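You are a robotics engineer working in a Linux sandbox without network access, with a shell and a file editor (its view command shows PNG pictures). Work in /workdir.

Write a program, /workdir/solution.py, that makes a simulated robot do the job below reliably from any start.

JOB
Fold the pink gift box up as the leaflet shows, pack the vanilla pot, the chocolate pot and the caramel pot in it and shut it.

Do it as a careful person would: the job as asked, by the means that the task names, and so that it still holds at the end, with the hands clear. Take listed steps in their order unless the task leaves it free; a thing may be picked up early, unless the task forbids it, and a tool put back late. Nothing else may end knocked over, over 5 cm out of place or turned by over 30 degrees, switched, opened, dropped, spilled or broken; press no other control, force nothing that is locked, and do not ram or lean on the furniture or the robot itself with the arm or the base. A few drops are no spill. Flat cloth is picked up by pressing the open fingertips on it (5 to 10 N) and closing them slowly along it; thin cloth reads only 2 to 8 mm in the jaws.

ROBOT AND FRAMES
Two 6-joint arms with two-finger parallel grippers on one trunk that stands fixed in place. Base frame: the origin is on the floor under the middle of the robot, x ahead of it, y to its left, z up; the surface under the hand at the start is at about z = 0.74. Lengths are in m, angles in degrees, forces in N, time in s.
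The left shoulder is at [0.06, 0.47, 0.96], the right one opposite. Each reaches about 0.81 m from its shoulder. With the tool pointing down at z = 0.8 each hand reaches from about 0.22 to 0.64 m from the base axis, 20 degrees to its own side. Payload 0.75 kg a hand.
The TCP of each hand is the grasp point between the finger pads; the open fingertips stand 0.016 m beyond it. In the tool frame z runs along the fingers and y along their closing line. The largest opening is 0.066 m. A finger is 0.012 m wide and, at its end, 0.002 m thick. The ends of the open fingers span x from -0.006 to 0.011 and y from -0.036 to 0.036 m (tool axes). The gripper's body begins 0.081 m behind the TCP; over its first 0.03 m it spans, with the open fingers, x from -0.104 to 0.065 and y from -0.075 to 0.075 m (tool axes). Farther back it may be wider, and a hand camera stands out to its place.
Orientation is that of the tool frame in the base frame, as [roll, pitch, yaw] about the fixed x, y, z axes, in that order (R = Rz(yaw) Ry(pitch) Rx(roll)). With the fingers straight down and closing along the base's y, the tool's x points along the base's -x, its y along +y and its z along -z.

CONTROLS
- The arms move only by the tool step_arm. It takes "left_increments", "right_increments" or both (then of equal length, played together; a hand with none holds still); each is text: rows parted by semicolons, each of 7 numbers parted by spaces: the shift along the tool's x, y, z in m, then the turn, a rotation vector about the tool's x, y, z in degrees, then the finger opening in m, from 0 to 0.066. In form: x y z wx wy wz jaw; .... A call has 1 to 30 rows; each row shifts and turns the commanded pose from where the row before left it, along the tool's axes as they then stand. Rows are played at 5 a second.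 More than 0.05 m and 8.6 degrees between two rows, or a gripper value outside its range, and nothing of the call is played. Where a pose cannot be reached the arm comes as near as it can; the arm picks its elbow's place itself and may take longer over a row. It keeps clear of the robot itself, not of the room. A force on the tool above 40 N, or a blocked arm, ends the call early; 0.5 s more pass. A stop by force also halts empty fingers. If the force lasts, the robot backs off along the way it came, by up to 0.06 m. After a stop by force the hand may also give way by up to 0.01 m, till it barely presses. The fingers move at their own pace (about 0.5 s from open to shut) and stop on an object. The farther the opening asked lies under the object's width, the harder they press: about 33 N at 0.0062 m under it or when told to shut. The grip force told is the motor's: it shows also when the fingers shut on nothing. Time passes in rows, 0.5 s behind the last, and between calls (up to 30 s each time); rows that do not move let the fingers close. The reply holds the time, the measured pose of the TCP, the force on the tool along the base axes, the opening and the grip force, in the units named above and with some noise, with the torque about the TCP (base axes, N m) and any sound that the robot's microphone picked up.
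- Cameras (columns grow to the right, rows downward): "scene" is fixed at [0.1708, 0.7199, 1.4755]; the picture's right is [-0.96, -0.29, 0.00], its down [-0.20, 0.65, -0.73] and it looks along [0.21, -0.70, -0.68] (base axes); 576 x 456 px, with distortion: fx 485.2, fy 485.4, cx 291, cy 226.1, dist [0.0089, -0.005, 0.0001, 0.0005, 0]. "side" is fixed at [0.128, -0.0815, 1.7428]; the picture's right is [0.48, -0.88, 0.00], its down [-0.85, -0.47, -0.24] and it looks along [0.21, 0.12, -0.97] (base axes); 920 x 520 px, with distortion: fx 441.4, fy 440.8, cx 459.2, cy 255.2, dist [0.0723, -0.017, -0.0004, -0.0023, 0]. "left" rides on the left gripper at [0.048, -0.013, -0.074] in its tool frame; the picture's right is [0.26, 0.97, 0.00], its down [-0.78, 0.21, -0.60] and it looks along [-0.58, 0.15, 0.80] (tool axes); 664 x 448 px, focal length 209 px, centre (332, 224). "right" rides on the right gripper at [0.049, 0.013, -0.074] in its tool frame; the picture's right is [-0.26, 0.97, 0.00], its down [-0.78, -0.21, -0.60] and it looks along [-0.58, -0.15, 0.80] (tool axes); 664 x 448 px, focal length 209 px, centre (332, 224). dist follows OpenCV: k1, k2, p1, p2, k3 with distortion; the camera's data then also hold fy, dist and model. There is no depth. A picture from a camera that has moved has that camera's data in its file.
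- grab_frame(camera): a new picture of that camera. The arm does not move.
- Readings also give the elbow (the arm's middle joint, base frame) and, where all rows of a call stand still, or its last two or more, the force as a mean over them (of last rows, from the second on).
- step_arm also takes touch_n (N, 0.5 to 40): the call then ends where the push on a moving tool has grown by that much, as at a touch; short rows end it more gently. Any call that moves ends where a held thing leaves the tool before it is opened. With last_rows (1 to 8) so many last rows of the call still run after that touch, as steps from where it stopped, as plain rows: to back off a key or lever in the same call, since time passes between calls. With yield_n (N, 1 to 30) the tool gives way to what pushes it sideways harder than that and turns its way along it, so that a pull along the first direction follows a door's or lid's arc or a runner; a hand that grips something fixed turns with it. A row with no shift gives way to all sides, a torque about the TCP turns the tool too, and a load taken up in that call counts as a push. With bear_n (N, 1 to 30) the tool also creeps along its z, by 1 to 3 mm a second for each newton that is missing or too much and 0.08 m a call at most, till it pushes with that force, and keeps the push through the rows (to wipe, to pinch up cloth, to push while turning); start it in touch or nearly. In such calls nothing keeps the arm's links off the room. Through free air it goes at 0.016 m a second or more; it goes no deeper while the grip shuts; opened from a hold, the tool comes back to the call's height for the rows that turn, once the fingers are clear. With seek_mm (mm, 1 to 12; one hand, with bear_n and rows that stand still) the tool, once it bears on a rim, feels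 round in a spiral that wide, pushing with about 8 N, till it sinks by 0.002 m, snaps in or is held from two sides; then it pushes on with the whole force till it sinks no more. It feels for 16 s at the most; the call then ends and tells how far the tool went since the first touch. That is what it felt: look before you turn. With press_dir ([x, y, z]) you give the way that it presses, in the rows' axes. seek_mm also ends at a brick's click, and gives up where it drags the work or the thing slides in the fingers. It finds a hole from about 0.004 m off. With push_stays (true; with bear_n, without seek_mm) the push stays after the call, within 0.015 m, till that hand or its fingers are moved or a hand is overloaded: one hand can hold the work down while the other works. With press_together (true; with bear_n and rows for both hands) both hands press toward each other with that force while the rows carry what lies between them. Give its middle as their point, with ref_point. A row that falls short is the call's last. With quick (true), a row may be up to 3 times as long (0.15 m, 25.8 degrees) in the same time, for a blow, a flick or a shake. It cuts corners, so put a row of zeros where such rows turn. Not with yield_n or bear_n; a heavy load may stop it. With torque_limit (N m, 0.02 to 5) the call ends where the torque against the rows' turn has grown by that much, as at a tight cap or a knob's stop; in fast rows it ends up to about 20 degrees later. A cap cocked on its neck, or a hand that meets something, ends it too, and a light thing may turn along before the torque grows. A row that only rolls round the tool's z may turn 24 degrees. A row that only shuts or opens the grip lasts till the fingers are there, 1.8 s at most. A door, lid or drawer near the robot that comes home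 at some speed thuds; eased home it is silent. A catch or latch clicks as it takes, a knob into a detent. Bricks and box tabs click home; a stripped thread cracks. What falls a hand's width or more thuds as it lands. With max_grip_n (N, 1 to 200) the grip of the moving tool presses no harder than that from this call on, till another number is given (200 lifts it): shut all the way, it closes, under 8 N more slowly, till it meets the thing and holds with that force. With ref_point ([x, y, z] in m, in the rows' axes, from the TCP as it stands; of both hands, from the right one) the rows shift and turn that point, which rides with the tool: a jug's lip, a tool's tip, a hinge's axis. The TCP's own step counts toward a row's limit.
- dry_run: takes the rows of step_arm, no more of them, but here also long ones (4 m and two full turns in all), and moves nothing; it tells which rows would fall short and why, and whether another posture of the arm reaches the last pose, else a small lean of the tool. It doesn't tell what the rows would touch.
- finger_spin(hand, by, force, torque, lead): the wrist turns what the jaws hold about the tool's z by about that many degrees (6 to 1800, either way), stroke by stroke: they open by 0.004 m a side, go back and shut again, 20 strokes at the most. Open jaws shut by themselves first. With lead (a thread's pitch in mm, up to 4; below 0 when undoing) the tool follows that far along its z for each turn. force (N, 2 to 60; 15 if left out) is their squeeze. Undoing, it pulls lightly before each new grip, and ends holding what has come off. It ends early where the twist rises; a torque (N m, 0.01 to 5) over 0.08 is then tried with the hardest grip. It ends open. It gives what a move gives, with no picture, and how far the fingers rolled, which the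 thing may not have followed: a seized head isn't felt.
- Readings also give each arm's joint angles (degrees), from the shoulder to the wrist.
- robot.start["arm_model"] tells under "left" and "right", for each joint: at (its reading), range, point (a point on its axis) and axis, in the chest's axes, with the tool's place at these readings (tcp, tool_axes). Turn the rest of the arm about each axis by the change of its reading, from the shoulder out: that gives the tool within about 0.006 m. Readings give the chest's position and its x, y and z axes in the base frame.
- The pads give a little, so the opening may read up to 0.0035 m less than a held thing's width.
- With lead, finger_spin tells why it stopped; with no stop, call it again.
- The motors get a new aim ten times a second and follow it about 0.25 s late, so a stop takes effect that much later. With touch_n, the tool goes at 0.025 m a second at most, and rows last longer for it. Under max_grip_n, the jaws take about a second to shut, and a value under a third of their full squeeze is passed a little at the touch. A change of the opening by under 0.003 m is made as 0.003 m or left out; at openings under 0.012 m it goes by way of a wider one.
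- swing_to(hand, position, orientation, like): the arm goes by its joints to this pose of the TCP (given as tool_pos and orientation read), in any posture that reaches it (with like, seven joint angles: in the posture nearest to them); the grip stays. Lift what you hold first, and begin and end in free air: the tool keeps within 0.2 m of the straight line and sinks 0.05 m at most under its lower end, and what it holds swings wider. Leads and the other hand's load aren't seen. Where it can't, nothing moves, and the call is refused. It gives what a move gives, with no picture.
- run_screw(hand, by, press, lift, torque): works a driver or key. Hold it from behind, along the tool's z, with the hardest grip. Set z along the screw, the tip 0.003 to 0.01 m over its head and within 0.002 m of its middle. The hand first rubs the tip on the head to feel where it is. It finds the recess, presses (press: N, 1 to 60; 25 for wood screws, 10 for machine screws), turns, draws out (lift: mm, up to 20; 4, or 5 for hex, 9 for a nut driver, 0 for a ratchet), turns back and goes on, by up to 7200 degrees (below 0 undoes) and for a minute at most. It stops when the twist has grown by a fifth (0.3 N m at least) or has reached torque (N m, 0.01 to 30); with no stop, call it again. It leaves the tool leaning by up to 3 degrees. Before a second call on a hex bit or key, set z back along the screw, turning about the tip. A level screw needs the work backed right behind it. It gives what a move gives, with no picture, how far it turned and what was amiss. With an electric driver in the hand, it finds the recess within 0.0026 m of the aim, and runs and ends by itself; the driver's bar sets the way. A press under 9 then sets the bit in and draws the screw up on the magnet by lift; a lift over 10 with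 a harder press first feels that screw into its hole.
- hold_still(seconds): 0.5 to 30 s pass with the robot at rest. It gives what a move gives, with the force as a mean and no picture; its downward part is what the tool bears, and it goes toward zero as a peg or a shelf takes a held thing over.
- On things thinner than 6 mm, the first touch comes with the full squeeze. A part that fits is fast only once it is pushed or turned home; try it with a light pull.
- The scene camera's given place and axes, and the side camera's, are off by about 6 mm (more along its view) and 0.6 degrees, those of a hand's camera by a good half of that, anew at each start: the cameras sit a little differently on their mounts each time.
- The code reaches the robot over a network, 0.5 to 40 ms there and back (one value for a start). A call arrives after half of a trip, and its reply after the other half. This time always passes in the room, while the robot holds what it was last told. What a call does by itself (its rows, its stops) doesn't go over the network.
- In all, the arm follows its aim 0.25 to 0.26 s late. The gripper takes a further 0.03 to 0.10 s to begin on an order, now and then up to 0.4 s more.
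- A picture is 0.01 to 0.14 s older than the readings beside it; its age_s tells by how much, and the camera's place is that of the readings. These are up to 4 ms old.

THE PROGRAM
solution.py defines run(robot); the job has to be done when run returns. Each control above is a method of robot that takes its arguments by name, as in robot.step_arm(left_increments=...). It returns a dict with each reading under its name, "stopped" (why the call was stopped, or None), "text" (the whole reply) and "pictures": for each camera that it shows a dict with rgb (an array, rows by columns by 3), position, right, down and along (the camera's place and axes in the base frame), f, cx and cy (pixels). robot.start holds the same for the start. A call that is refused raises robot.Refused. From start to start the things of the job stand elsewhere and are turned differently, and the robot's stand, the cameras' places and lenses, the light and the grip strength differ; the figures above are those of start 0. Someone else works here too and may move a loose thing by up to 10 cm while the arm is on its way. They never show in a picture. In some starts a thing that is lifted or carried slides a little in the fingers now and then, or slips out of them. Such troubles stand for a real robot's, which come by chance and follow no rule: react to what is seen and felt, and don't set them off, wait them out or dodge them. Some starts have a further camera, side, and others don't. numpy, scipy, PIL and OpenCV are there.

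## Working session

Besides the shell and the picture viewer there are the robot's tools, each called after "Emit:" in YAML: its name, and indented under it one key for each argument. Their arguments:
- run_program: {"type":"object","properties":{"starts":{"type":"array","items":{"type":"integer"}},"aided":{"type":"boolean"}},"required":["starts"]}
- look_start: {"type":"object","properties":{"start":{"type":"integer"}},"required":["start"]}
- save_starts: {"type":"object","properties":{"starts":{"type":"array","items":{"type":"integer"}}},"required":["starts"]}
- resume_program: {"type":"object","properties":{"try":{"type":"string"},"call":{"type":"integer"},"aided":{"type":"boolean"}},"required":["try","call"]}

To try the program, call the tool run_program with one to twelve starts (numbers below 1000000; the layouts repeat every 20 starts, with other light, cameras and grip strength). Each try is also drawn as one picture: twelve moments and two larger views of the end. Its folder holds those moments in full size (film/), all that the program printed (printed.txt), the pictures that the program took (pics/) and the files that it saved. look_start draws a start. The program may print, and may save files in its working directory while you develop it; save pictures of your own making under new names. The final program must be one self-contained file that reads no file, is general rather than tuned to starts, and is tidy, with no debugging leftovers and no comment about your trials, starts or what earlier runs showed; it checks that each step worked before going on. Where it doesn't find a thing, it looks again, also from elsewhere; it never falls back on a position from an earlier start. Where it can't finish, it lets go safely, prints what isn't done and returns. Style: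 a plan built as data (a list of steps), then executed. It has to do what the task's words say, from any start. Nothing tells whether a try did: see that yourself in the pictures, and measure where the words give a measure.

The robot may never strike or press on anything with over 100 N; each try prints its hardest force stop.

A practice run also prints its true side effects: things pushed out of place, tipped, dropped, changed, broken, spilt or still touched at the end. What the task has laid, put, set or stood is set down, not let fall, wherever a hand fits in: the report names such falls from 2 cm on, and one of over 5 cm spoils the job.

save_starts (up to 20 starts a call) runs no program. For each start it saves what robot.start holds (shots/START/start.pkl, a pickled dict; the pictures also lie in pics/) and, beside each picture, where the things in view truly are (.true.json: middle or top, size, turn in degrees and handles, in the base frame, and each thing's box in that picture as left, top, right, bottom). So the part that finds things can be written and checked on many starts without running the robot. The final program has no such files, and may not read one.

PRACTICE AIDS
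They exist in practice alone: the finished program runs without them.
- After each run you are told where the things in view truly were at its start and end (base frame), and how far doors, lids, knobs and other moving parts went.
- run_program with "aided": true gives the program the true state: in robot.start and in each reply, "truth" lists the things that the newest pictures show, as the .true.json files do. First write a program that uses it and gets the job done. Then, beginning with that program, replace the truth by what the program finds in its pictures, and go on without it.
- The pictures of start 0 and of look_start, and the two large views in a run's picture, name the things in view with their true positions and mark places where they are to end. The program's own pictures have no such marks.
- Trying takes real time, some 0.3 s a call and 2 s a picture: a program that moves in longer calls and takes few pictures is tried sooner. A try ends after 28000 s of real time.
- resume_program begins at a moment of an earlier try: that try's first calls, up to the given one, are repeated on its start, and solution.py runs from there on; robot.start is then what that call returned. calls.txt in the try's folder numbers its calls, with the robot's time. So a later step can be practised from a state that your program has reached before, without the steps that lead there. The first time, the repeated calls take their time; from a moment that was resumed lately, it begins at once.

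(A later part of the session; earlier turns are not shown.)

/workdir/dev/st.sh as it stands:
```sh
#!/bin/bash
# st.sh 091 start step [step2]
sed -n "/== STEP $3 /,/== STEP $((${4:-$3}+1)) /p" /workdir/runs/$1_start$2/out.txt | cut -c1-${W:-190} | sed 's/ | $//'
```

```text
truly, at the start (base frame, m): pink gift box middle [0.346, 0.188, 0.741], turned -103.0 degrees; vanilla pot middle [0.355, -0.174, 0.771], turned -106.0 degrees; pink gift box inside top [0.35, 0.187, 0.742], turned -103.0 degrees; chocolate pot middle [0.445, -0.18, 0.771], turned -94.0 degrees; caramel pot middle [0.535, -0.186, 0.771], turned -82.0 degrees; pink gift box back wall middle [0.423, 0.17, 0.741], turned to -0.0 degrees (shut 90.0, open 0.0); pot board middle [0.445, -0.18, 0.745], turned -94.0 degrees; pink gift box right back ear middle [0.394, 0.048, 0.741], turned to 0.0 degrees (shut 90.0, open 0.0); pink gift box lid middle [0.499, 0.153, 0.741], turned to -0.0 degrees (shut 90.0, open 0.0); pink gift box right outer wall middle [0.317, 0.057, 0.741], turned to -0.0 degrees (shut 90.0, open 0.0); pink gift box front wall middle [0.269, 0.205, 0.741], turned to 0.0 degrees (shut 90.0, open 0.0); pink gift box right wall top middle [0.31, 0.027, 0.741], turned to -0.0 degrees (shut 90.0, open 0.0); pink gift box left back ear middle [0.449, 0.293, 0.741], turned to 0.0 degrees (shut 90.0, open 0.0); pink gift box right lid wing middle [0.474, 0.037, 0.741], turned to 0.0 degrees (shut 90.0, open 0.0); pink gift box right front ear middle [0.243, 0.082, 0.741], turned to -0.0 degrees (shut 90.0, open 0.0); pink gift box left outer wall middle [0.376, 0.318, 0.741], turned to -0.0 degrees (shut 90.0, open 0.0)
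truly, at the end (base frame, m): pink gift box middle [0.326, 0.068, 0.741], turned -89.0 degrees; vanilla pot middle [0.327, 0.123, 0.763], turned -102.0 degrees; pink gift box inside top [0.33, 0.068, 0.742], turned -89.0 degrees; chocolate pot middle [0.327, 0.067, 0.763], turned -90.0 degrees; caramel pot middle [0.327, 0.008, 0.763], turned -77.0 degrees; pink gift box right wall top middle [0.327, -0.036, 0.797], turned to 94.5 degrees (shut 90.0, open 0.0); pink gift box right outer wall middle [0.327, -0.038, 0.769], turned to 89.5 degrees (shut 90.0, open 0.0); pink gift box right lid wing middle [0.326, -0.03, 0.774], turned to 88.9 degrees (shut 90.0, open 0.0); pink gift box right inner wall middle [0.327, -0.033, 0.769], turned to 84.7 degrees (shut 90.0, open 0.0); pot board middle [0.445, -0.18, 0.745], turned -94.0 degrees; pink gift box left wall top middle [0.324, 0.172, 0.797], turned to 89.7 degrees (shut 90.0, open 0.0); pink gift box lid middle [0.326, 0.068, 0.795], turned to 91.0 degrees (shut 90.0, open 0.0); pink gift box left outer wall middle [0.324, 0.174, 0.769], turned to 89.5 degrees (shut 90.0, open 0.0); pink gift box left front ear middle [0.295, 0.171, 0.768], turned to 89.4 degrees (shut 90.0, open 0.0); pink gift box left inner wall middle [0.324, 0.169, 0.77], turned to 89.6 degrees (shut 90.0, open 0.0); pink gift box left lid wing middle [0.324, 0.166, 0.774], turned to 88.9 degrees (shut 90.0, open 0.0)
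truly, parts that move: pink gift box back wall turns from 90 (shut) to 0 (open) degrees: -0 at the start, -0.1 to 145.1 on the way, 91.4 at the end; pink gift box right back ear turns from 90 (shut) to 0 (open) degrees: 0 at the start, -1.3 to 143.8 on the way, 89.5 at the end; pink gift box lid turns from 90 (shut) to 0 (open) degrees: -0 at the start, -71.1 to 91.1 on the way, 91 at the end; pink gift box right outer wall turns from 90 (shut) to 0 (open) degrees: -0 at the start, -0.2 to 90.5 on the way, 89.5 at the end; pink gift box front wall turns from 90 (shut) to 0 (open) degrees: 0 at the start, 0 to 149 on the way, 89.1 at the end; pink gift box right wall top turns from 90 (shut) to 0 (open) degrees: -0 at the start, -0.6 to 96.5 on the way, 94.5 at the end; pink gift box left back ear turns from 90 (shut) to 0 (open) degrees: 0 at the start, -9.7 to 146.4 on the way, 89.5 at the end; pink gift box right lid wing turns from 90 (shut) to 0 (open) degrees: 0 at the start, -0.4 to 113.3 on the way, 88.9 at the end
  start the front wall: not folded far enough: front
  start the left wing: not folded far enough: left wing
  start the right end: not folded far enough: right inner

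start 28: the program ran to its end; ended at 1073 s after 526 calls; force stops 0; side effects: none; picture: runs/096_start28/film.png
truly, at the start (base frame, m): pink gift box middle [0.313, 0.146, 0.741], turned -102.0 degrees; vanilla pot middle [0.302, -0.168, 0.771], turned -112.0 degrees; pink gift box inside top [0.316, 0.145, 0.742], turned -102.0 degrees; chocolate pot middle [0.391, -0.183, 0.771], turned -100.0 degrees; caramel pot middle [0.48, -0.198, 0.771], turned -88.0 degrees; pink gift box back wall middle [0.39, 0.13, 0.741], turned to -0.0 degrees (shut 90.0, open 0.0); pink gift box right back ear middle [0.363, 0.007, 0.741], turned to 0.0 degrees (shut 90.0, open 0.0); pink gift box right outer wall middle [0.285, 0.015, 0.741], turned to -0.0 degrees (shut 90.0, open 0.0); pot board middle [0.391, -0.183, 0.745], turned -100.0 degrees; pink gift box front wall middle [0.235, 0.162, 0.741], turned to 0.0 degrees (shut 90.0, open 0.0); pink gift box lid middle [0.466, 0.114, 0.741], turned to -0.0 degrees (shut 90.0, open 0.0); pink gift box right wall top middle [0.279, -0.015, 0.741], turned to -0.0 degrees (shut 90.0, open 0.0); pink gift box right front ear middle [0.211, 0.039, 0.741], turned to -0.0 degrees (shut 90.0, open 0.0); pink gift box right inner wall middle [0.273, -0.044, 0.741], turned to -0.0 degrees (shut 90.0, open 0.0); pink gift box right lid wing middle [0.443, -0.002, 0.741], turned to 0.0 degrees (shut 90.0, open 0.0); pink gift box left back ear middle [0.414, 0.253, 0.741], turned to 0.0 degrees (shut 90.0, open 0.0)
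truly, at the end (base frame, m): pink gift box middle [0.345, 0.067, 0.741], turned -89.0 degrees; vanilla pot middle [0.345, 0.127, 0.763], turned -113.0 degrees; pink gift box inside top [0.349, 0.067, 0.742], turned -89.0 degrees; chocolate pot middle [0.348, 0.066, 0.763], turned -98.0 degrees; caramel pot middle [0.349, 0.002, 0.763], turned -86.0 degrees; pink gift box right wall top middle [0.348, -0.037, 0.797], turned to 94.4 degrees (shut 90.0, open 0.0); pink gift box right front ear middle [0.319, -0.038, 0.768], turned to 89.4 degrees (shut 90.0, open 0.0); pink gift box right outer wall middle [0.348, -0.039, 0.769], turned to 89.5 degrees (shut 90.0, open 0.0); pink gift box right lid wing middle [0.348, -0.031, 0.774], turned to 88.9 degrees (shut 90.0, open 0.0); pink gift box right inner wall middle [0.348, -0.034, 0.769], turned to 84.9 degrees (shut 90.0, open 0.0); pot board middle [0.391, -0.183, 0.745], turned -100.0 degrees; pink gift box right back ear middle [0.376, -0.036, 0.767], turned to 89.5 degrees (shut 90.0, open 0.0); pink gift box left wall top middle [0.343, 0.17, 0.797], turned to 90.1 degrees (shut 90.0, open 0.0); pink gift box lid middle [0.346, 0.067, 0.795], turned to 91.5 degrees (shut 90.0, open 0.0); pink gift box left outer wall middle [0.343, 0.173, 0.769], turned to 89.5 degrees (shut 90.0, open 0.0); pink gift box left front ear middle [0.314, 0.17, 0.768], turned to 89.4 degrees (shut 90.0, open 0.0)
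truly, parts that move: pink gift box back wall turns from 90 (shut) to 0 (open) degrees: -0 at the start, -0.1 to 144.6 on the way, 90.9 at the end; pink gift box right back ear turns from 90 (shut) to 0 (open) degrees: 0 at the start, -1.3 to 148.3 on the way, 89.5 at the end; pink gift box right outer wall turns from 90 (shut) to 0 (open) degrees: -0 at the start, -0.2 to 90.5 on the way, 89.5 at the end; pink gift box front wall turns from 90 (shut) to 0 (open) degrees: 0 at the start, 0 to 151.3 on the way, 89.4 at the end; pink gift box lid turns from 90 (shut) to 0 (open) degrees: -0 at the start, -69 to 91.5 on the way, 91.5 at the end; pink gift box right wall top turns from 90 (shut) to 0 (open) degrees: -0 at the start, -1.4 to 97.1 on the way, 94.4 at the end; pink gift box right front ear turns from 90 (shut) to 0 (open) degrees: -0 at the start, -32.6 to 151.9 on the way, 89.4 at the end; pink gift box right inner wall turns from 90 (shut) to 0 (open) degrees: -0 at the start, -0 to 136.3 on the way, 84.9 at the end
  start the front wall: not folded far enough: front
  lock the left end wall: the tab has not clicked
  pack the vanilla pot: something is in the right hand's way

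start 29: the program ran to its end; ended at 1394 s after 617 calls; force stops 0; side effects: none; picture: runs/096_start29/film.png
truly, at the start (base frame, m): pink gift box middle [0.357, 0.144, 0.741], turned -98.0 degrees; vanilla pot middle [0.311, -0.142, 0.771], turned -118.0 degrees; pink gift box inside top [0.361, 0.143, 0.742], turned -98.0 degrees; chocolate pot middle [0.397, -0.166, 0.771], turned -106.0 degrees; caramel pot middle [0.484, -0.19, 0.771], turned -94.0 degrees; pink gift box front wall middle [0.279, 0.156, 0.741], turned to 0.0 degrees (shut 90.0, open 0.0); pink gift box right outer wall middle [0.337, 0.011, 0.741], turned to -0.0 degrees (shut 90.0, open 0.0); pink gift box right front ear middle [0.262, 0.031, 0.741], turned to -0.0 degrees (shut 90.0, open 0.0); pink gift box back wall middle [0.435, 0.132, 0.741], turned to -0.0 degrees (shut 90.0, open 0.0); pink gift box right wall top middle [0.332, -0.019, 0.741], turned to -0.0 degrees (shut 90.0, open 0.0); pink gift box right back ear middle [0.415, 0.008, 0.741], turned to 0.0 degrees (shut 90.0, open 0.0); pink gift box right inner wall middle [0.328, -0.048, 0.741], turned to -0.0 degrees (shut 90.0, open 0.0); pot board middle [0.397, -0.166, 0.745], turned -106.0 degrees; pink gift box lid middle [0.512, 0.121, 0.741], turned to -0.0 degrees (shut 90.0, open 0.0); pink gift box left outer wall middle [0.376, 0.276, 0.741], turned to -0.0 degrees (shut 90.0, open 0.0); pink gift box left front ear middle [0.299, 0.28, 0.741], turned to -0.0 degrees (shut 90.0, open 0.0)
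truly, at the end (base frame, m): pink gift box middle [0.386, 0.072, 0.741], turned -86.0 degrees; vanilla pot middle [0.408, 0.133, 0.763], turned -97.0 degrees; pink gift box inside top [0.39, 0.072, 0.742], turned -86.0 degrees; chocolate pot middle [0.413, 0.062, 0.763], turned -179.0 degrees; caramel pot middle [0.393, 0.008, 0.763], turned -94.0 degrees; pink gift box right wall top middle [0.394, -0.032, 0.797], turned to 88.1 degrees (shut 90.0, open 0.0); pot board middle [0.397, -0.166, 0.745], turned -106.0 degrees; pink gift box right outer wall middle [0.394, -0.034, 0.769], turned to 89.5 degrees (shut 90.0, open 0.0); pink gift box right inner wall middle [0.394, -0.029, 0.77], turned to 91.1 degrees (shut 90.0, open 0.0); pink gift box right back ear middle [0.423, -0.03, 0.768], turned to 89.4 degrees (shut 90.0, open 0.0); pink gift box right lid wing middle [0.495, -0.039, 0.815], turned to -1.1 degrees (shut 90.0, open 0.0); pink gift box left wall top middle [0.379, 0.175, 0.797], turned to 92.7 degrees (shut 90.0, open 0.0); pink gift box left front ear middle [0.35, 0.173, 0.767], turned to 89.5 degrees (shut 90.0, open 0.0); pink gift box left outer wall middle [0.379, 0.177, 0.769], turned to 89.5 degrees (shut 90.0, open 0.0); pink gift box left inner wall middle [0.379, 0.172, 0.77], turned to 86.5 degrees (shut 90.0, open 0.0); pink gift box front wall middle [0.336, 0.068, 0.769], turned to 90.9 degrees (shut 90.0, open 0.0)
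truly, parts that move: pink gift box front wall turns from 90 (shut) to 0 (open) degrees: 0 at the start, 0 to 149.4 on the way, 90.9 at the end; pink gift box right outer wall turns from 90 (shut) to 0 (open) degrees: -0 at the start, -0.2 to 90.5 on the way, 89.5 at the end; pink gift box right front ear turns from 90 (shut) to 0 (open) degrees: -0 at the start, -27.7 to 155.7 on the way, 89.5 at the end; pink gift box back wall turns from 90 (shut) to 0 (open) degrees: -0 at the start, -0 to 146.5 on the way, 89 at the end; pink gift box right wall top turns from 90 (shut) to 0 (open) degrees: -0 at the start, -0.5 to 91.7 on the way, 88.1 at the end; pink gift box right back ear turns from 90 (shut) to 0 (open) degrees: 0 at the start, -1.3 to 145.6 on the way, 89.4 at the end; pink gift box right inner wall turns from 90 (shut) to 0 (open) degrees: -0 at the start, -0 to 139.8 on the way, 91.1 at the end; pink gift box lid turns from 90 (shut) to 0 (open) degrees: -0 at the start, -73.8 to 6.8 on the way, -68 at the end
  lock the right end wall: the tab has not clicked
  pack the chocolate pot: a pot is not seen standing in its place
  pack the caramel pot: a pot is not seen standing in its place
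  fold the lid's wings: the left hand missed the card
  fold the lid's wings: the left hand missed the card
  fold the lid's wings: the left hand missed the card
  fold the lid's wings: the left hand missed the card

start 30: the program ran to its end; ended at 1059 s after 477 calls; force stops 0; side effects: none; picture: runs/096_start30/film.png
truly, at the start (base frame, m): pink gift box middle [0.313, 0.194, 0.741], turned -77.0 degrees; vanilla pot middle [0.329, -0.19, 0.771], turned -95.0 degrees; pink gift box inside top [0.317, 0.195, 0.742], turned -77.0 degrees; chocolate pot middle [0.418, -0.18, 0.771], turned -83.0 degrees; caramel pot middle [0.508, -0.17, 0.771], turned -71.0 degrees; pink gift box back wall middle [0.39, 0.212, 0.741], turned to -0.0 degrees (shut 90.0, open 0.0); pot board middle [0.418, -0.18, 0.745], turned -83.0 degrees; pink gift box lid middle [0.466, 0.23, 0.741], turned to -0.0 degrees (shut 90.0, open 0.0); pink gift box right inner wall middle [0.357, 0.005, 0.741], turned to -0.0 degrees (shut 90.0, open 0.0); pink gift box left back ear middle [0.36, 0.334, 0.741], turned to 0.0 degrees (shut 90.0, open 0.0); pink gift box right back ear middle [0.417, 0.09, 0.741], turned to 0.0 degrees (shut 90.0, open 0.0); pink gift box front wall middle [0.236, 0.176, 0.741], turned to 0.0 degrees (shut 90.0, open 0.0); pink gift box left outer wall middle [0.282, 0.325, 0.741], turned to -0.0 degrees (shut 90.0, open 0.0); pink gift box right outer wall middle [0.344, 0.064, 0.741], turned to -0.0 degrees (shut 90.0, open 0.0); pink gift box right wall top middle [0.351, 0.034, 0.741], turned to -0.0 degrees (shut 90.0, open 0.0); pink gift box left lid wing middle [0.44, 0.345, 0.741], turned to 0.0 degrees (shut 90.0, open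 0.0)
truly, at the end (base frame, m): pink gift box middle [0.351, 0.063, 0.741], turned -92.0 degrees; vanilla pot middle [0.355, 0.124, 0.763], turned -95.0 degrees; pink gift box inside top [0.355, 0.063, 0.742], turned -92.0 degrees; chocolate pot middle [0.354, 0.065, 0.763], turned -82.0 degrees; caramel pot middle [0.353, 0.007, 0.763], turned -71.0 degrees; pink gift box right wall top middle [0.347, -0.04, 0.797], turned to 90.2 degrees (shut 90.0, open 0.0); pink gift box right outer wall middle [0.347, -0.042, 0.769], turned to 89.5 degrees (shut 90.0, open 0.0); pink gift box right lid wing middle [0.347, -0.034, 0.774], turned to 88.9 degrees (shut 90.0, open 0.0); pink gift box right front ear middle [0.318, -0.039, 0.768], turned to 89.5 degrees (shut 90.0, open 0.0); pink gift box right inner wall middle [0.347, -0.037, 0.77], turned to 89.1 degrees (shut 90.0, open 0.0); pink gift box right back ear middle [0.375, -0.041, 0.767], turned to 89.5 degrees (shut 90.0, open 0.0); pot board middle [0.418, -0.18, 0.745], turned -83.0 degrees; pink gift box left wall top middle [0.355, 0.167, 0.797], turned to 93.9 degrees (shut 90.0, open 0.0); pink gift box lid middle [0.351, 0.063, 0.795], turned to 91.0 degrees (shut 90.0, open 0.0); pink gift box left front ear middle [0.326, 0.168, 0.768], turned to 89.5 degrees (shut 90.0, open 0.0); pink gift box left outer wall middle [0.356, 0.169, 0.769], turned to 89.5 degrees (shut 90.0, open 0.0)
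truly, parts that move: pink gift box back wall turns from 90 (shut) to 0 (open) degrees: -0 at the start, -0.1 to 145.1 on the way, 91.3 at the end; pink gift box lid turns from 90 (shut) to 0 (open) degrees: -0 at the start, -69.4 to 91.1 on the way, 91 at the end; pink gift box right inner wall turns from 90 (shut) to 0 (open) degrees: -0 at the start, -0.3 to 134.9 on the way, 89.1 at the end; pink gift box left back ear turns from 90 (shut) to 0 (open) degrees: 0 at the start, -9.7 to 148.4 on the way, 89.5 at the end; pink gift box right back ear turns from 90 (shut) to 0 (open) degrees: 0 at the start, -1.3 to 148.1 on the way, 89.5 at the end; pink gift box front wall turns from 90 (shut) to 0 (open) degrees: 0 at the start, 0 to 147.6 on the way, 89.1 at the end; pink gift box left outer wall turns from 90 (shut) to 0 (open) degrees: -0 at the start, -1.4 to 90.5 on the way, 89.5 at the end; pink gift box right outer wall turns from 90 (shut) to 0 (open) degrees: -0 at the start, -0.2 to 90.5 on the way, 89.5 at the end
  start the front wall: not folded far enough: front
  start the front wall: not folded far enough: front
  put the tuck flap inside the front wall: something is in the right hand's way

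start 31: the program ran to its end; ended at 984 s after 485 calls; force stops 0; side effects: none; picture: runs/096_start31/film.png
truly, at the start (base frame, m): pink gift box middle [0.304, 0.18, 0.741], turned -110.0 degrees; vanilla pot middle [0.298, -0.179, 0.771], turned -100.0 degrees; pink gift box inside top [0.308, 0.179, 0.742], turned -110.0 degrees; chocolate pot middle [0.388, -0.176, 0.771], turned -88.0 degrees; caramel pot middle [0.478, -0.173, 0.771], turned -76.0 degrees; pot board middle [0.388, -0.176, 0.745], turned -88.0 degrees; pink gift box back wall middle [0.378, 0.153, 0.741], turned to -0.0 degrees (shut 90.0, open 0.0); pink gift box left back ear middle [0.42, 0.272, 0.741], turned to 0.0 degrees (shut 90.0, open 0.0); pink gift box lid middle [0.451, 0.127, 0.741], turned to -0.0 degrees (shut 90.0, open 0.0); pink gift box left outer wall middle [0.35, 0.306, 0.741], turned to -0.0 degrees (shut 90.0, open 0.0); pink gift box left lid wing middle [0.493, 0.237, 0.741], turned to 0.0 degrees (shut 90.0, open 0.0); pink gift box left wall top middle [0.36, 0.335, 0.741], turned to -0.0 degrees (shut 90.0, open 0.0); pink gift box front wall middle [0.23, 0.207, 0.741], turned to 0.0 degrees (shut 90.0, open 0.0); pink gift box right lid wing middle [0.412, 0.015, 0.741], turned to 0.0 degrees (shut 90.0, open 0.0); pink gift box left front ear middle [0.274, 0.325, 0.741], turned to -0.0 degrees (shut 90.0, open 0.0); pink gift box left inner wall middle [0.37, 0.363, 0.741], turned to -0.0 degrees (shut 90.0, open 0.0)
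truly, at the end (base frame, m): pink gift box middle [0.349, 0.072, 0.741], turned -93.0 degrees; vanilla pot middle [0.354, 0.128, 0.763], turned -101.0 degrees; pink gift box inside top [0.353, 0.071, 0.742], turned -93.0 degrees; chocolate pot middle [0.352, 0.069, 0.763], turned -88.0 degrees; caramel pot middle [0.348, 0.012, 0.763], turned -75.0 degrees; pink gift box right wall top middle [0.343, -0.032, 0.797], turned to 95.2 degrees (shut 90.0, open 0.0); pot board middle [0.388, -0.176, 0.745], turned -88.0 degrees; pink gift box right outer wall middle [0.343, -0.034, 0.769], turned to 89.5 degrees (shut 90.0, open 0.0); pink gift box right lid wing middle [0.343, -0.026, 0.774], turned to 88.9 degrees (shut 90.0, open 0.0); pink gift box right front ear middle [0.314, -0.03, 0.768], turned to 89.4 degrees (shut 90.0, open 0.0); pink gift box right inner wall middle [0.343, -0.029, 0.769], turned to 84.0 degrees (shut 90.0, open 0.0); pink gift box right back ear middle [0.372, -0.033, 0.767], turned to 89.5 degrees (shut 90.0, open 0.0); pink gift box left wall top middle [0.354, 0.175, 0.797], turned to 93.9 degrees (shut 90.0, open 0.0); pink gift box left front ear middle [0.325, 0.177, 0.768], turned to 89.4 degrees (shut 90.0, open 0.0); pink gift box left outer wall middle [0.354, 0.177, 0.769], turned to 89.5 degrees (shut 90.0, open 0.0); pink gift box left lid wing middle [0.353, 0.169, 0.774], turned to 88.9 degrees (shut 90.0, open 0.0)
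truly, parts that move: pink gift box back wall turns from 90 (shut) to 0 (open) degrees: -0 at the start, -0.1 to 142.6 on the way, 91.3 at the end; pink gift box left back ear turns from 90 (shut) to 0 (open) degrees: 0 at the start, -6.2 to 147.9 on the way, 89.5 at the end; pink gift box lid turns from 90 (shut) to 0 (open) degrees: -0 at the start, -67.1 to 91.1 on the way, 91.1 at the end; pink gift box left outer wall turns from 90 (shut) to 0 (open) degrees: -0 at the start, -0.4 to 90.5 on the way, 89.5 at the end; pink gift box left lid wing turns from 90 (shut) to 0 (open) degrees: 0 at the start, 0 to 115.5 on the way, 88.9 at the end; pink gift box left wall top turns from 90 (shut) to 0 (open) degrees: -0 at the start, -2.3 to 95.8 on the way, 93.9 at the end; pink gift box front wall turns from 90 (shut) to 0 (open) degrees: 0 at the start, 0 to 148.5 on the way, 89.1 at the end; pink gift box right lid wing turns from 90 (shut) to 0 (open) degrees: 0 at the start, -1.2 to 114.5 on the way, 88.9 at the end
  start the front wall: not folded far enough: front
  start the left wing: not folded far enough: left wing
  put the tuck flap inside the front wall: not folded far enough: tuck

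start 32: the program ran to its end; ended at 983 s after 472 calls; force stops 0; side effects: none; picture: runs/096_start32/film.png
truly, at the start (base frame, m): pink gift box middle [0.332, 0.143, 0.741], turned -79.0 degrees; vanilla pot middle [0.33, -0.176, 0.771], turned -95.0 degrees; pink gift box inside top [0.335, 0.144, 0.742], turned -79.0 degrees; chocolate pot middle [0.42, -0.165, 0.771], turned -83.0 degrees; caramel pot middle [0.509, -0.155, 0.771], turned -71.0 degrees; pink gift box front wall middle [0.254, 0.129, 0.741], turned to 0.0 degrees (shut 90.0, open 0.0); pink gift box back wall middle [0.409, 0.158, 0.741], turned to -0.0 degrees (shut 90.0, open 0.0); pink gift box right outer wall middle [0.356, 0.011, 0.741], turned to -0.0 degrees (shut 90.0, open 0.0); pink gift box left outer wall middle [0.307, 0.275, 0.741], turned to -0.0 degrees (shut 90.0, open 0.0); pink gift box right front ear middle [0.279, 0.005, 0.741], turned to -0.0 degrees (shut 90.0, open 0.0); pink gift box left front ear middle [0.233, 0.252, 0.741], turned to -0.0 degrees (shut 90.0, open 0.0); pink gift box right back ear middle [0.431, 0.034, 0.741], turned to 0.0 degrees (shut 90.0, open 0.0); pink gift box left back ear middle [0.385, 0.281, 0.741], turned to 0.0 degrees (shut 90.0, open 0.0); pot board middle [0.42, -0.165, 0.745], turned -83.0 degrees; pink gift box right inner wall middle [0.367, -0.048, 0.741], turned to -0.0 degrees (shut 90.0, open 0.0); pink gift box right wall top middle [0.362, -0.018, 0.741], turned to -0.0 degrees (shut 90.0, open 0.0)
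truly, at the end (base frame, m): pink gift box middle [0.329, 0.071, 0.741], turned -91.0 degrees; vanilla pot middle [0.333, 0.129, 0.763], turned -93.0 degrees; pink gift box inside top [0.333, 0.071, 0.742], turned -91.0 degrees; chocolate pot middle [0.333, 0.071, 0.763], turned -80.0 degrees; caramel pot middle [0.331, 0.013, 0.763], turned -68.0 degrees; pink gift box right wall top middle [0.328, -0.033, 0.797], turned to 94.7 degrees (shut 90.0, open 0.0); pink gift box right outer wall middle [0.328, -0.035, 0.769], turned to 89.5 degrees (shut 90.0, open 0.0); pink gift box right lid wing middle [0.327, -0.027, 0.774], turned to 88.9 degrees (shut 90.0, open 0.0); pink gift box right front ear middle [0.299, -0.032, 0.768], turned to 89.4 degrees (shut 90.0, open 0.0); pink gift box right inner wall middle [0.328, -0.03, 0.769], turned to 84.6 degrees (shut 90.0, open 0.0); pink gift box right back ear middle [0.356, -0.033, 0.767], turned to 89.5 degrees (shut 90.0, open 0.0); pot board middle [0.42, -0.165, 0.745], turned -83.0 degrees; pink gift box left wall top middle [0.331, 0.175, 0.797], turned to 93.9 degrees (shut 90.0, open 0.0); pink gift box left outer wall middle [0.331, 0.177, 0.769], turned to 89.5 degrees (shut 90.0, open 0.0); pink gift box left front ear middle [0.301, 0.175, 0.768], turned to 89.5 degrees (shut 90.0, open 0.0); pink gift box lid middle [0.329, 0.071, 0.795], turned to 91.0 degrees (shut 90.0, open 0.0)
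truly, parts that move: pink gift box front wall turns from 90 (shut) to 0 (open) degrees: 0 at the start, 0 to 147.6 on the way, 89.1 at the end; pink gift box back wall turns from 90 (shut) to 0 (open) degrees: -0 at the start, -0.1 to 146.5 on the way, 91.3 at the end; pink gift box right outer wall turns from 90 (shut) to 0 (open) degrees: -0 at the start, -0.2 to 90.5 on the way, 89.5 at the end; pink gift box left outer wall turns from 90 (shut) to 0 (open) degrees: -0 at the start, -1.4 to 90.5 on the way, 89.5 at the end; pink gift box right front ear turns from 90 (shut) to 0 (open) degrees: -0 at the start, -23.3 to 148.6 on the way, 89.4 at the end; pink gift box left front ear turns from 90 (shut) to 0 (open) degrees: -0 at the start, -23.3 to 157.1 on the way, 89.5 at the end; pink gift box right back ear turns from 90 (shut) to 0 (open) degrees: 0 at the start, -1.3 to 151.2 on the way, 89.5 at the end; pink gift box left back ear turns from 90 (shut) to 0 (open) degrees: 0 at the start, -12.3 to 145.7 on the way, 89.5 at the end
  start the front wall: not folded far enough: front
  put the tuck flap inside the front wall: something is in the right hand's way
  put the tuck flap inside the front wall: not folded far enough: tuck

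start 33: the program ran to its end; ended at 1056 s after 512 calls; force stops 0; side effects: none; picture: runs/096_start33/film.png
truly, at the start (base frame, m): pink gift box middle [0.334, 0.161, 0.741], turned -109.0 degrees; vanilla pot middle [0.351, -0.203, 0.771], turned -89.0 degrees; pink gift box inside top [0.337, 0.16, 0.742], turned -109.0 degrees; chocolate pot middle [0.438, -0.182, 0.771], turned -77.0 degrees; caramel pot middle [0.526, -0.162, 0.771], turned -65.0 degrees; pink gift box back wall middle [0.408, 0.135, 0.741], turned to -0.0 degrees (shut 90.0, open 0.0); pink gift box left back ear middle [0.448, 0.254, 0.741], turned to 0.0 degrees (shut 90.0, open 0.0); pink gift box left outer wall middle [0.378, 0.287, 0.741], turned to -0.0 degrees (shut 90.0, open 0.0); pink gift box front wall middle [0.259, 0.187, 0.741], turned to 0.0 degrees (shut 90.0, open 0.0); pink gift box left wall top middle [0.388, 0.316, 0.741], turned to -0.0 degrees (shut 90.0, open 0.0); pink gift box lid middle [0.482, 0.109, 0.741], turned to -0.0 degrees (shut 90.0, open 0.0); pink gift box left front ear middle [0.302, 0.305, 0.741], turned to -0.0 degrees (shut 90.0, open 0.0); pink gift box left lid wing middle [0.522, 0.22, 0.741], turned to 0.0 degrees (shut 90.0, open 0.0); pink gift box left inner wall middle [0.398, 0.344, 0.741], turned to -0.0 degrees (shut 90.0, open 0.0); pink gift box right back ear middle [0.365, 0.017, 0.741], turned to 0.0 degrees (shut 90.0, open 0.0); pink gift box right outer wall middle [0.289, 0.034, 0.741], turned to -0.0 degrees (shut 90.0, open 0.0)
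truly, at the end (base frame, m): pink gift box middle [0.345, 0.063, 0.741], turned -91.0 degrees; vanilla pot middle [0.349, 0.122, 0.763], turned -88.0 degrees; pink gift box inside top [0.349, 0.063, 0.742], turned -91.0 degrees; chocolate pot middle [0.346, 0.067, 0.763], turned -77.0 degrees; caramel pot middle [0.344, 0.007, 0.763], turned -64.0 degrees; pink gift box right wall top middle [0.342, -0.04, 0.797], turned to 94.8 degrees (shut 90.0, open 0.0); pink gift box right lid wing middle [0.34, -0.034, 0.779], turned to 88.8 degrees (shut 90.0, open 0.0); pink gift box right outer wall middle [0.342, -0.043, 0.769], turned to 89.5 degrees (shut 90.0, open 0.0); pink gift box right front ear middle [0.313, -0.039, 0.768], turned to 89.5 degrees (shut 90.0, open 0.0); pink gift box right inner wall middle [0.342, -0.037, 0.769], turned to 84.4 degrees (shut 90.0, open 0.0); pink gift box right back ear middle [0.371, -0.041, 0.767], turned to 89.5 degrees (shut 90.0, open 0.0); pot board middle [0.438, -0.182, 0.745], turned -77.0 degrees; pink gift box lid middle [0.345, 0.063, 0.799], turned to 86.1 degrees (shut 90.0, open 0.0); pink gift box left wall top middle [0.347, 0.167, 0.797], turned to 94.0 degrees (shut 90.0, open 0.0); pink gift box tuck flap middle [0.295, 0.065, 0.776], turned to 93.3 degrees (shut 90.0, open 0.0); pink gift box left front ear middle [0.318, 0.168, 0.768], turned to 89.5 degrees (shut 90.0, open 0.0)
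truly, parts that move: pink gift box back wall turns from 90 (shut) to 0 (open) degrees: -0 at the start, -0.1 to 148.2 on the way, 91.4 at the end; pink gift box left back ear turns from 90 (shut) to 0 (open) degrees: 0 at the start, -17.6 to 144.6 on the way, 89.5 at the end; pink gift box left outer wall turns from 90 (shut) to 0 (open) degrees: -0 at the start, -1.3 to 90.5 on the way, 89.5 at the end; pink gift box front wall turns from 90 (shut) to 0 (open) degrees: 0 at the start, 0 to 149.6 on the way, 89.2 at the end; pink gift box left wall top turns from 90 (shut) to 0 (open) degrees: -0 at the start, -2.7 to 96.1 on the way, 94 at the end; pink gift box lid turns from 90 (shut) to 0 (open) degrees: -0 at the start, -75 to 86.1 on the way, 86.1 at the end; pink gift box left front ear turns from 90 (shut) to 0 (open) degrees: -0 at the start, -27.7 to 164.1 on the way, 89.5 at the end; pink gift box left lid wing turns from 90 (shut) to 0 (open) degrees: 0 at the start, 0 to 115.7 on the way, 88.8 at the end
  start the front wall: not folded far enough: front
  put the tuck flap inside the front wall: something is in the right hand's way
  put the tuck flap inside the front wall: not folded far enough: tuck
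  put the tuck flap inside the front wall: not folded far enough: tuck
  put the tuck flap inside the front wall: not folded far enough: tuck
```

```bash
cd /workdir; W=190 dev/st.sh 096 22 21 | head -34; echo; W=190 dev/st.sh 096 29 19 23 | head -110
```

```text
== STEP 21 pack the chocolate pot @ 335 14:58
336 hover_over:83 r 233,63,107 e-1.9,2.5,2.5 j65.8/0
337 look sight_pots:49 r 206/211 err -0,-1,-0.1 lt 92(86)
338 hover_over:83 r 230,62,77 e-0.1,1.7,1.5 j65.8/0
339 look sight_pots:49 r 213/217 err -0,-2,-0.0 lt 92(86)
340 grip_pot:97 r 230,62,62 e-0.3,-0.8,0.4 j65.8/0
341 grip_pot:98 r 230,62,37 e-0.5,-1.4,-0.6 j65.8/0
342 grip_pot:98 r 230,62,37 e-1.6,2.1,0.8 j65.8/0
343 grip_pot:101 r 230,62,37 e-0.0,0.6,-0.4 j47.4/24
344 carry_pot:110 r 230,62,98 e0.8,0.5,-0.2 j47.4/24 | cho 395,-168,832 t0
345 TEXT ['stopped in row 6 (right hand): the held thing left the tool; the commanded pose is now the measured one']
347 carry_pot:111 r -2,1,98 e185.6,-0.6,0.8 j31.5/0 | cho 292,-189,774 t89
>>   pack the chocolate pot: stopped in row 6 (right hand): the held thing left the tool; the commanded pose is now the measured one
348 let_go:43 r 204,1,165 e-0.5,0.4,1.9 j47.5/0
349 let_go:43 r 220,-25,181 e-0.7,1.2,2.8 j66.0/0
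352 look carry_out:59 l 79/82 r 110/117 s 70/70 err -1,1,-0.2 L -39(-40) lt 92(86) lw 12(16)
353 hover_over:83 r 183,2,107 e0.2,-0.8,-0.8 j66.0/0
354 look sight_pots:49 r 211/214 err -1,-0,-0.1 lt 92(86)
355 hover_over:83 r 182,2,157 e0.6,0.2,-0.6 j66.0/0
356 look sight_pots:49 r 235/239 err -1,-0,-0.1 lt 92(86)
357 hover_over:83 r 182,2,207 e2.3,1.5,0.7 j66.0/0
358 look sight_pots:49 r 245/257 err -1,-0,-0.1 lt 92(86)
359 hover_over:83 r 182,2,207 e-2.0,1.2,4.3 j66.0/0
360 look sight_pots:49 r 241/258 err -1,-0,-0.1 lt 92(86)
361 hover_over:83 r 182,2,207 e-0.7,-0.3,-1.8 j66.0/0
362 look sight_pots:49 r 239/255 err -2,-0,-0.1 lt 92(86)
363 hover_over:83 r 182,2,207 e0.7,-0.9,-1.9 j66.0/0
364 look sight_pots:49 r 242/255 err -2,-0,-0.1 lt 92(86)
365 hover_over:83 r 182,2,207 e1.5,-0.0,-1.1 j66.0/0
366 look sight_pots:49 r 241/257 err -2,-0,-0.1 lt 92(86)
367 hover_over:83 r 182,2,207 e0.2,-0.4,0.2 j66.0/0
368 look sight_pots:49 r 241/256 err -2,-0,-0.1 lt 92(86)
>>   pack the chocolate pot: the chocolate pot is not in sight
369 let_go:43 r 221,-22,181 e-1.1,0.3,1.0 j66.0/0

== STEP 19 slide the box to the pots @ 385 21:35
386 clamp_end:31 l -103,-8,95 e2.2,0.1,1.9 j66.0/0
389 look clamp_end:31 l 10/72 r 0/67 s 74/183 err 1,-2,-0.7
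390 clamp_end:33 l -103,-8,20 e-0.6,-2.1,0.1 j30.0/0
391 clamp_end:34 l -103,-8,3 e-1.0,-1.1,0.3 j11.7/0 F-1,-0,5
392 clamp_end:35 l -103,-8,2 e0.1,-1.1,1.5 j5.4/25 F-1,-1,9
393 clamp_end:31 r 127,-8,123 e1.2,-1.4,-2.3 j15.9/0 | B=89
394 clamp_end:31 r 103,-0,95 e0.2,0.4,-0.3 j66.0/0
397 look clamp_end:31 r 73/211 l 0/74 s 11/174 err 1,-2,0.1
398 clamp_end:33 r 103,-0,20 e0.2,0.3,0.7 j30.0/0
399 clamp_end:34 r 103,-0,3 e-0.4,0.7,-0.1 j12.0/0 F2,-1,6
400 clamp_end:35 r 103,-0,2 e-0.4,1.1,1.0 j5.4/25 F1,-1,13
401 slide_to_pots:152 l -98,8,3 e-1.7,-3.8,-0.1 j5.4/25 F-7,-6,8 r 108,28,3 e-2.1,-3.3,-0.2 j5.4/25 F8,-6,8 | box 342,64,741 -90 t0
402 slide_to_pots:152 l -102,-4,3 e-2.0,-2.8,-0.4 j5.4/25 F-8,-6,7 r 105,4,3 e-2.3,-2.5,-0.1 j5.4/25 F2,-2,10
403 slide_to_pots:154 l -103,-30,100 e1.5,-1.5,-0.4 j21.3/0 | box 344,64,741 -90 t0 li=86 lt=93
404 slide_to_pots:154 r 102,-30,98 e0.7,0.8,-2.1 j21.3/0 | box 345,69,741 -90 t0 rt=88
405 slide_to_pots:155 r 103,-29,96 e-0.5,0.3,2.4 j66.0/0
407 look slide_to_pots:155 r 68/114 s 99/115 err 1,-2,-0.2
== STEP 20 pack the vanilla pot @ 407 23:22
408 pack_pot:158 l -323,-37,161 e3.2,0.5,2.1 j65.7/0 | L=-68
409 hover_over:83 r 204,-34,108 e1.1,0.6,-0.5 j66.0/0
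412 look sight_pots:49 r 108/220 l 82/107 s 17/17 err 0,-3,-0.2 L 17!!(-68)
413 hover_over:83 r 209,-32,78 e-1.2,1.8,-1.7 j66.0/0
416 look sight_pots:49 r 100/228 l 86/108 s 15/15 err 1,-3,-0.1 L 17!!(-68)
417 grip_pot:97 r 210,-36,63 e-0.7,0.7,-0.4 j66.0/0
418 grip_pot:98 r 210,-36,38 e-0.7,-1.0,0.5 j66.0/0
419 grip_pot:98 r 210,-36,38 e-2.9,0.1,2.1 j66.0/0
420 grip_pot:101 r 210,-36,38 e-3.0,0.2,1.8 j47.4/25
421 carry_pot:110 r 210,-36,98 e2.2,-0.7,-4.5 j47.4/24 | van 309,-147,826 t1
422 carry_pot:111 r -63,1,98 e-0.5,-2.6,-0.7 j47.4/25 | van 344,127,829 t1
425 look carry_pot:113 r 0/40 l 17/67 s 2/35 err 1,-2,-0.1 L 17!!(-68)
426 carry_pot:119 r -63,1,81 e0.2,0.1,0.7 j47.4/25 | van 347,129,814 t0
427 carry_pot:120 r -63,1,61 e1.0,0.0,-0.6 j47.4/25 | van 347,128,793 t0
428 carry_pot:121 r -63,1,39 e1.4,0.3,0.3 j47.4/25 | van 347,127,772 t1
429 carry_pot:122 r -63,1,27 e-0.4,0.1,3.7 j47.4/25 F8,-4,10 | van 347,129,763 t0
430 carry_pot:125 r -63,1,31 e1.4,-0.3,-4.4 j55.5/0
431 carry_pot:126 r -63,1,116 e2.3,-0.6,-4.4 j55.5/0
434 look sight_pots:49 r 0/7 l 20/66 s 0/32 err 1,-1,-0.0 L 17!!(-68)
pots cho -6,-4,1 car -2,1,1 van 1,-4,-0
== STEP 21 pack the chocolate pot @ 434 24:48
435 hover_over:83 r 236,45,107 e-1.0,3.5,2.4 j66.0/0 q3=22
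436 look sight_pots:49 r 95/119 err 2,-3,0.6 L 17!!(-68)
437 hover_over:83 r 234,48,77 e-1.2,0.2,-1.4 j66.0/0
438 look sight_pots:49 r 101/104 err 1,-4,0.6 L 17!!(-68)
439 grip_pot:97 r 234,48,62 e-1.5,-0.4,0.9 j66.0/0
440 grip_pot:98 r 234,48,37 e0.5,-0.4,-0.4 j66.0/0
441 grip_pot:101 r 234,48,37 e0.9,-0.4,-1.2 j47.7/25
442 carry_pot:110 r 234,48,98 e2.6,-3.6,-4.8 j47.7/25 | cho 394,-168,828 t1
443 carry_pot:111 r -2,1,98 e2.9,-1.8,-3.1 j47.7/25 | cho 345,68,829 t1
446 look carry_pot:113 r 0/8 l 15/36 s 0/12 err 63,-9,-72.5 L 8!!(-68)
447 carry_pot:119 r -2,1,80 e1.0,-0.9,2.7 j47.7/25 | box 348,69,755 -90 t16 cho 411,62,817 t1 L=-73 van 356,129,776 t16
448 carry_pot:119 r -2,1,80 e-0.0,0.2,2.0 j47.7/26
449 carry_pot:120 r -2,1,60 e-0.9,1.9,1.6 j47.7/25 | box 363,70,774 -91 t41 B=85 cho 414,60,796 t1 F=91 L=-59 van 400,129,773 t41
450 carry_pot:121 r -2,1,38 e2.0,1.7,-6.2 j47.7/24 | box 385,70,741 -86 t0 B=89 cho 411,60,767 t1 van 407,131,763 t0
451 carry_pot:122 r -2,1,26 e-0.2,-0.1,2.7 j47.7/25 F-0,-3,14 | cho 413,61,763 t0
452 carry_pot:125 r -3,1,29 e0.4,1.5,-3.0 j55.8/0
453 carry_pot:126 r -3,1,114 e-0.1,2.1,-2.9 j55.8/0
456 look sight_pots:49 r 0/150 l 0/27 s 0/33 err 92,10,-95.3 L 6!!(-60)
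>>   pack the chocolate pot: a pot is not seen standing in its place
457 let_go:43 r 162,234,181 e-1.9,0.3,-1.2 j65.7/0 q3=25
460 look carry_out:59 l 72/73 r 103/126 s 8/8 err 1,-2,0.0 lw 83!!(13)
461 hover_over:83 r -62,28,99 e3.6,-3.5,-6.7 j65.7/0 q3=22
463 hover_over:83 r -62,28,99 e-0.5,-1.5,-2.3 j65.7/0 q3=24
466 look sight_pots:49 r 0/14 l 28/65 s 0/38 err 1,-1,-0.1 L 6!!(-60) lw 83!!(13)
467 hover_over:83 r -61,28,69 e-0.1,-0.2,-2.4 j65.7/0 q3=21
470 look sight_pots:49 r 0/5 l 54/72 s 2/35 err 1,-2,-0.1 L 6!!(-60) lw 83!!(13)
473 look sight_pots:49 r 0/5 l 55/72 s 2/36 err 1,-2,-0.1 L 6!!(-60) lw 84!!(13)
474 hover_over:83 r 11,28,99 e2.7,-1.9,-0.5 j65.7/0 q3=22
477 look sight_pots:49 r 1/109 l 9/42 s 0/9 err 1,-1,-0.0 L 6!!(-60)
478 hover_over:83 r 11,28,69 e1.5,-1.4,-4.3 j65.7/0
479 look sight_pots:49 r 28/43 err 0,-1,0.0 L 6!!(-60)
480 look sight_pots:49 r 28/43 err -0,-1,0.1 L 6!!(-60)
pots cho -1,-2,-0 car -4,-4,1 van -2,-4,-0
== STEP 22 pack the caramel pot @ 480 28:15
482 hover_over:83 r 268,75,107 e0.4,-1.2,-0.4 j65.7/0 q3=22
485 look sight_pots:49 r 45/156 l 11/43 s 0/29 err 1,-2,-0.1 L 6!!(-60) lw 84!!(13)
486 hover_over:83 r 268,79,77 e-0.9,-1.3,-0.3 j65.7/0
489 look sight_pots:49 r 30/134 l 12/55 s 2/36 err 1,-2,-0.0 L 6!!(-60) lw 84!!(13)
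490 grip_pot:97 r 268,78,62 e-0.4,-0.7,0.1 j65.7/0
491 grip_pot:98 r 268,78,37 e-0.4,0.1,-0.7 j65.7/0
492 grip_pot:98 r 268,78,37 e0.6,-0.9,-0.9 j65.7/0
493 grip_pot:101 r 268,78,37 e-0.3,1.5,0.9 j47.7/25
494 carry_pot:110 r 268,78,98 e0.0,1.0,1.3 j47.7/25 | car 486,-189,834 t0
495 carry_pot:111 r 66,1,98 e1.2,-0.2,-3.2 j47.7/26 | car 393,5,829 t1
498 look carry_pot:113 r 52/113 l 23/39 s 7/7 err 1,-2,-0.1 L 6!!(-60)
499 carry_pot:119 r 66,1,81 e0.4,1.7,-0.2 j47.7/25 | car 394,7,815 t1
500 carry_pot:119 r 66,1,81 e0.9,-0.0,0.6 j47.7/25
501 carry_pot:120 r 66,1,61 e0.5,-0.1,1.3 j47.7/25 | car 393,7,797 t1
502 carry_pot:121 r 66,1,39 e-0.2,0.6,0.6 j47.7/25 | car 393,8,774 t1
503 carry_pot:122 r 66,1,27 e-0.1,-0.1,2.1 j47.7/26 F2,-1,13 | car 393,7,764 t1
504 carry_pot:125 r 66,1,29 e-0.9,0.2,1.4 j55.5/0
505 carry_pot:126 r 66,1,114 e-0.4,1.2,4.5 j55.5/0
508 look sight_pots:49 r 33/95 l 23/38 s 0/11 err 76,-49,-87.3 L 6!!(-60)
>>   pack the caramel pot: a pot is not seen standing in its place
509 let_go:43 r 171,153,181 e-0.4,0.1,0.5 j65.7/0
512 look carry_out:59 l 71/73 r 108/131 s 7/7 err 1,-2,0.0 lw 86!!(13)
513 hover_over:83 r -61,25,99 e-1.1,-2.6,3.0 j65.7/0 q3=22
516 look sight_pots:49 r 1/57 l 1/8 s 11/145 err 1,-1,-0.1 L 6!!(-60) lw 86!!(13)
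517 hover_over:83 r -61,27,69 e2.3,2.9,-10.3 j65.7/0 q3=22 | box 386,72,743 -86 t3 cho 414,62,765 t3 L=-67 van 409,133,765 t3
519 hover_over:83 r -61,27,69 e-0.8,-1.6,-1.0 j65.7/0 | box 386,72,741 -86 t0 cho 413,62,763 t0 van 408,133,763 t0
522 look sight_pots:49 r 0/5 l 55/72 s 2/35 err 2,-1,-0.1 L 6!!(-68) lw 87!!(13)
525 look sight_pots:49 r 0/5 l 56/72 s 2/34 err 2,-2,-0.1 L 6!!(-68) lw 87!!(13)
526 hover_over:83 r 11,26,99 e0.7,-0.5,0.3 j65.7/0 q3=22
529 look sight_pots:49 r 6/211 l 3/13 s 2/108 err 2,-1,-0.1 L 6!!(-68)
530 hover_over:83 r 12,28,69 e-2.6,-0.4,2.5 j65.7/0
531 look sight_pots:49 r 31/47 err 1,-1,0.0 L 6!!(-68)
534 look sight_pots:49 r 0/65 l 54/72 s 2/34 err 1,-2,-0.1 L 6!!(-68)
535 hover_over:83 r 64,4,98 e1.5,0.2,0.7 j65.7/0
538 look sight_pots:49 r 28/184 l 21/36 s 7/21 err 1,-2,-0.1 L 6!!(-68)
539 hover_over:83 r 63,3,68 e0.3,0.5,4.3 j65.7/0
```

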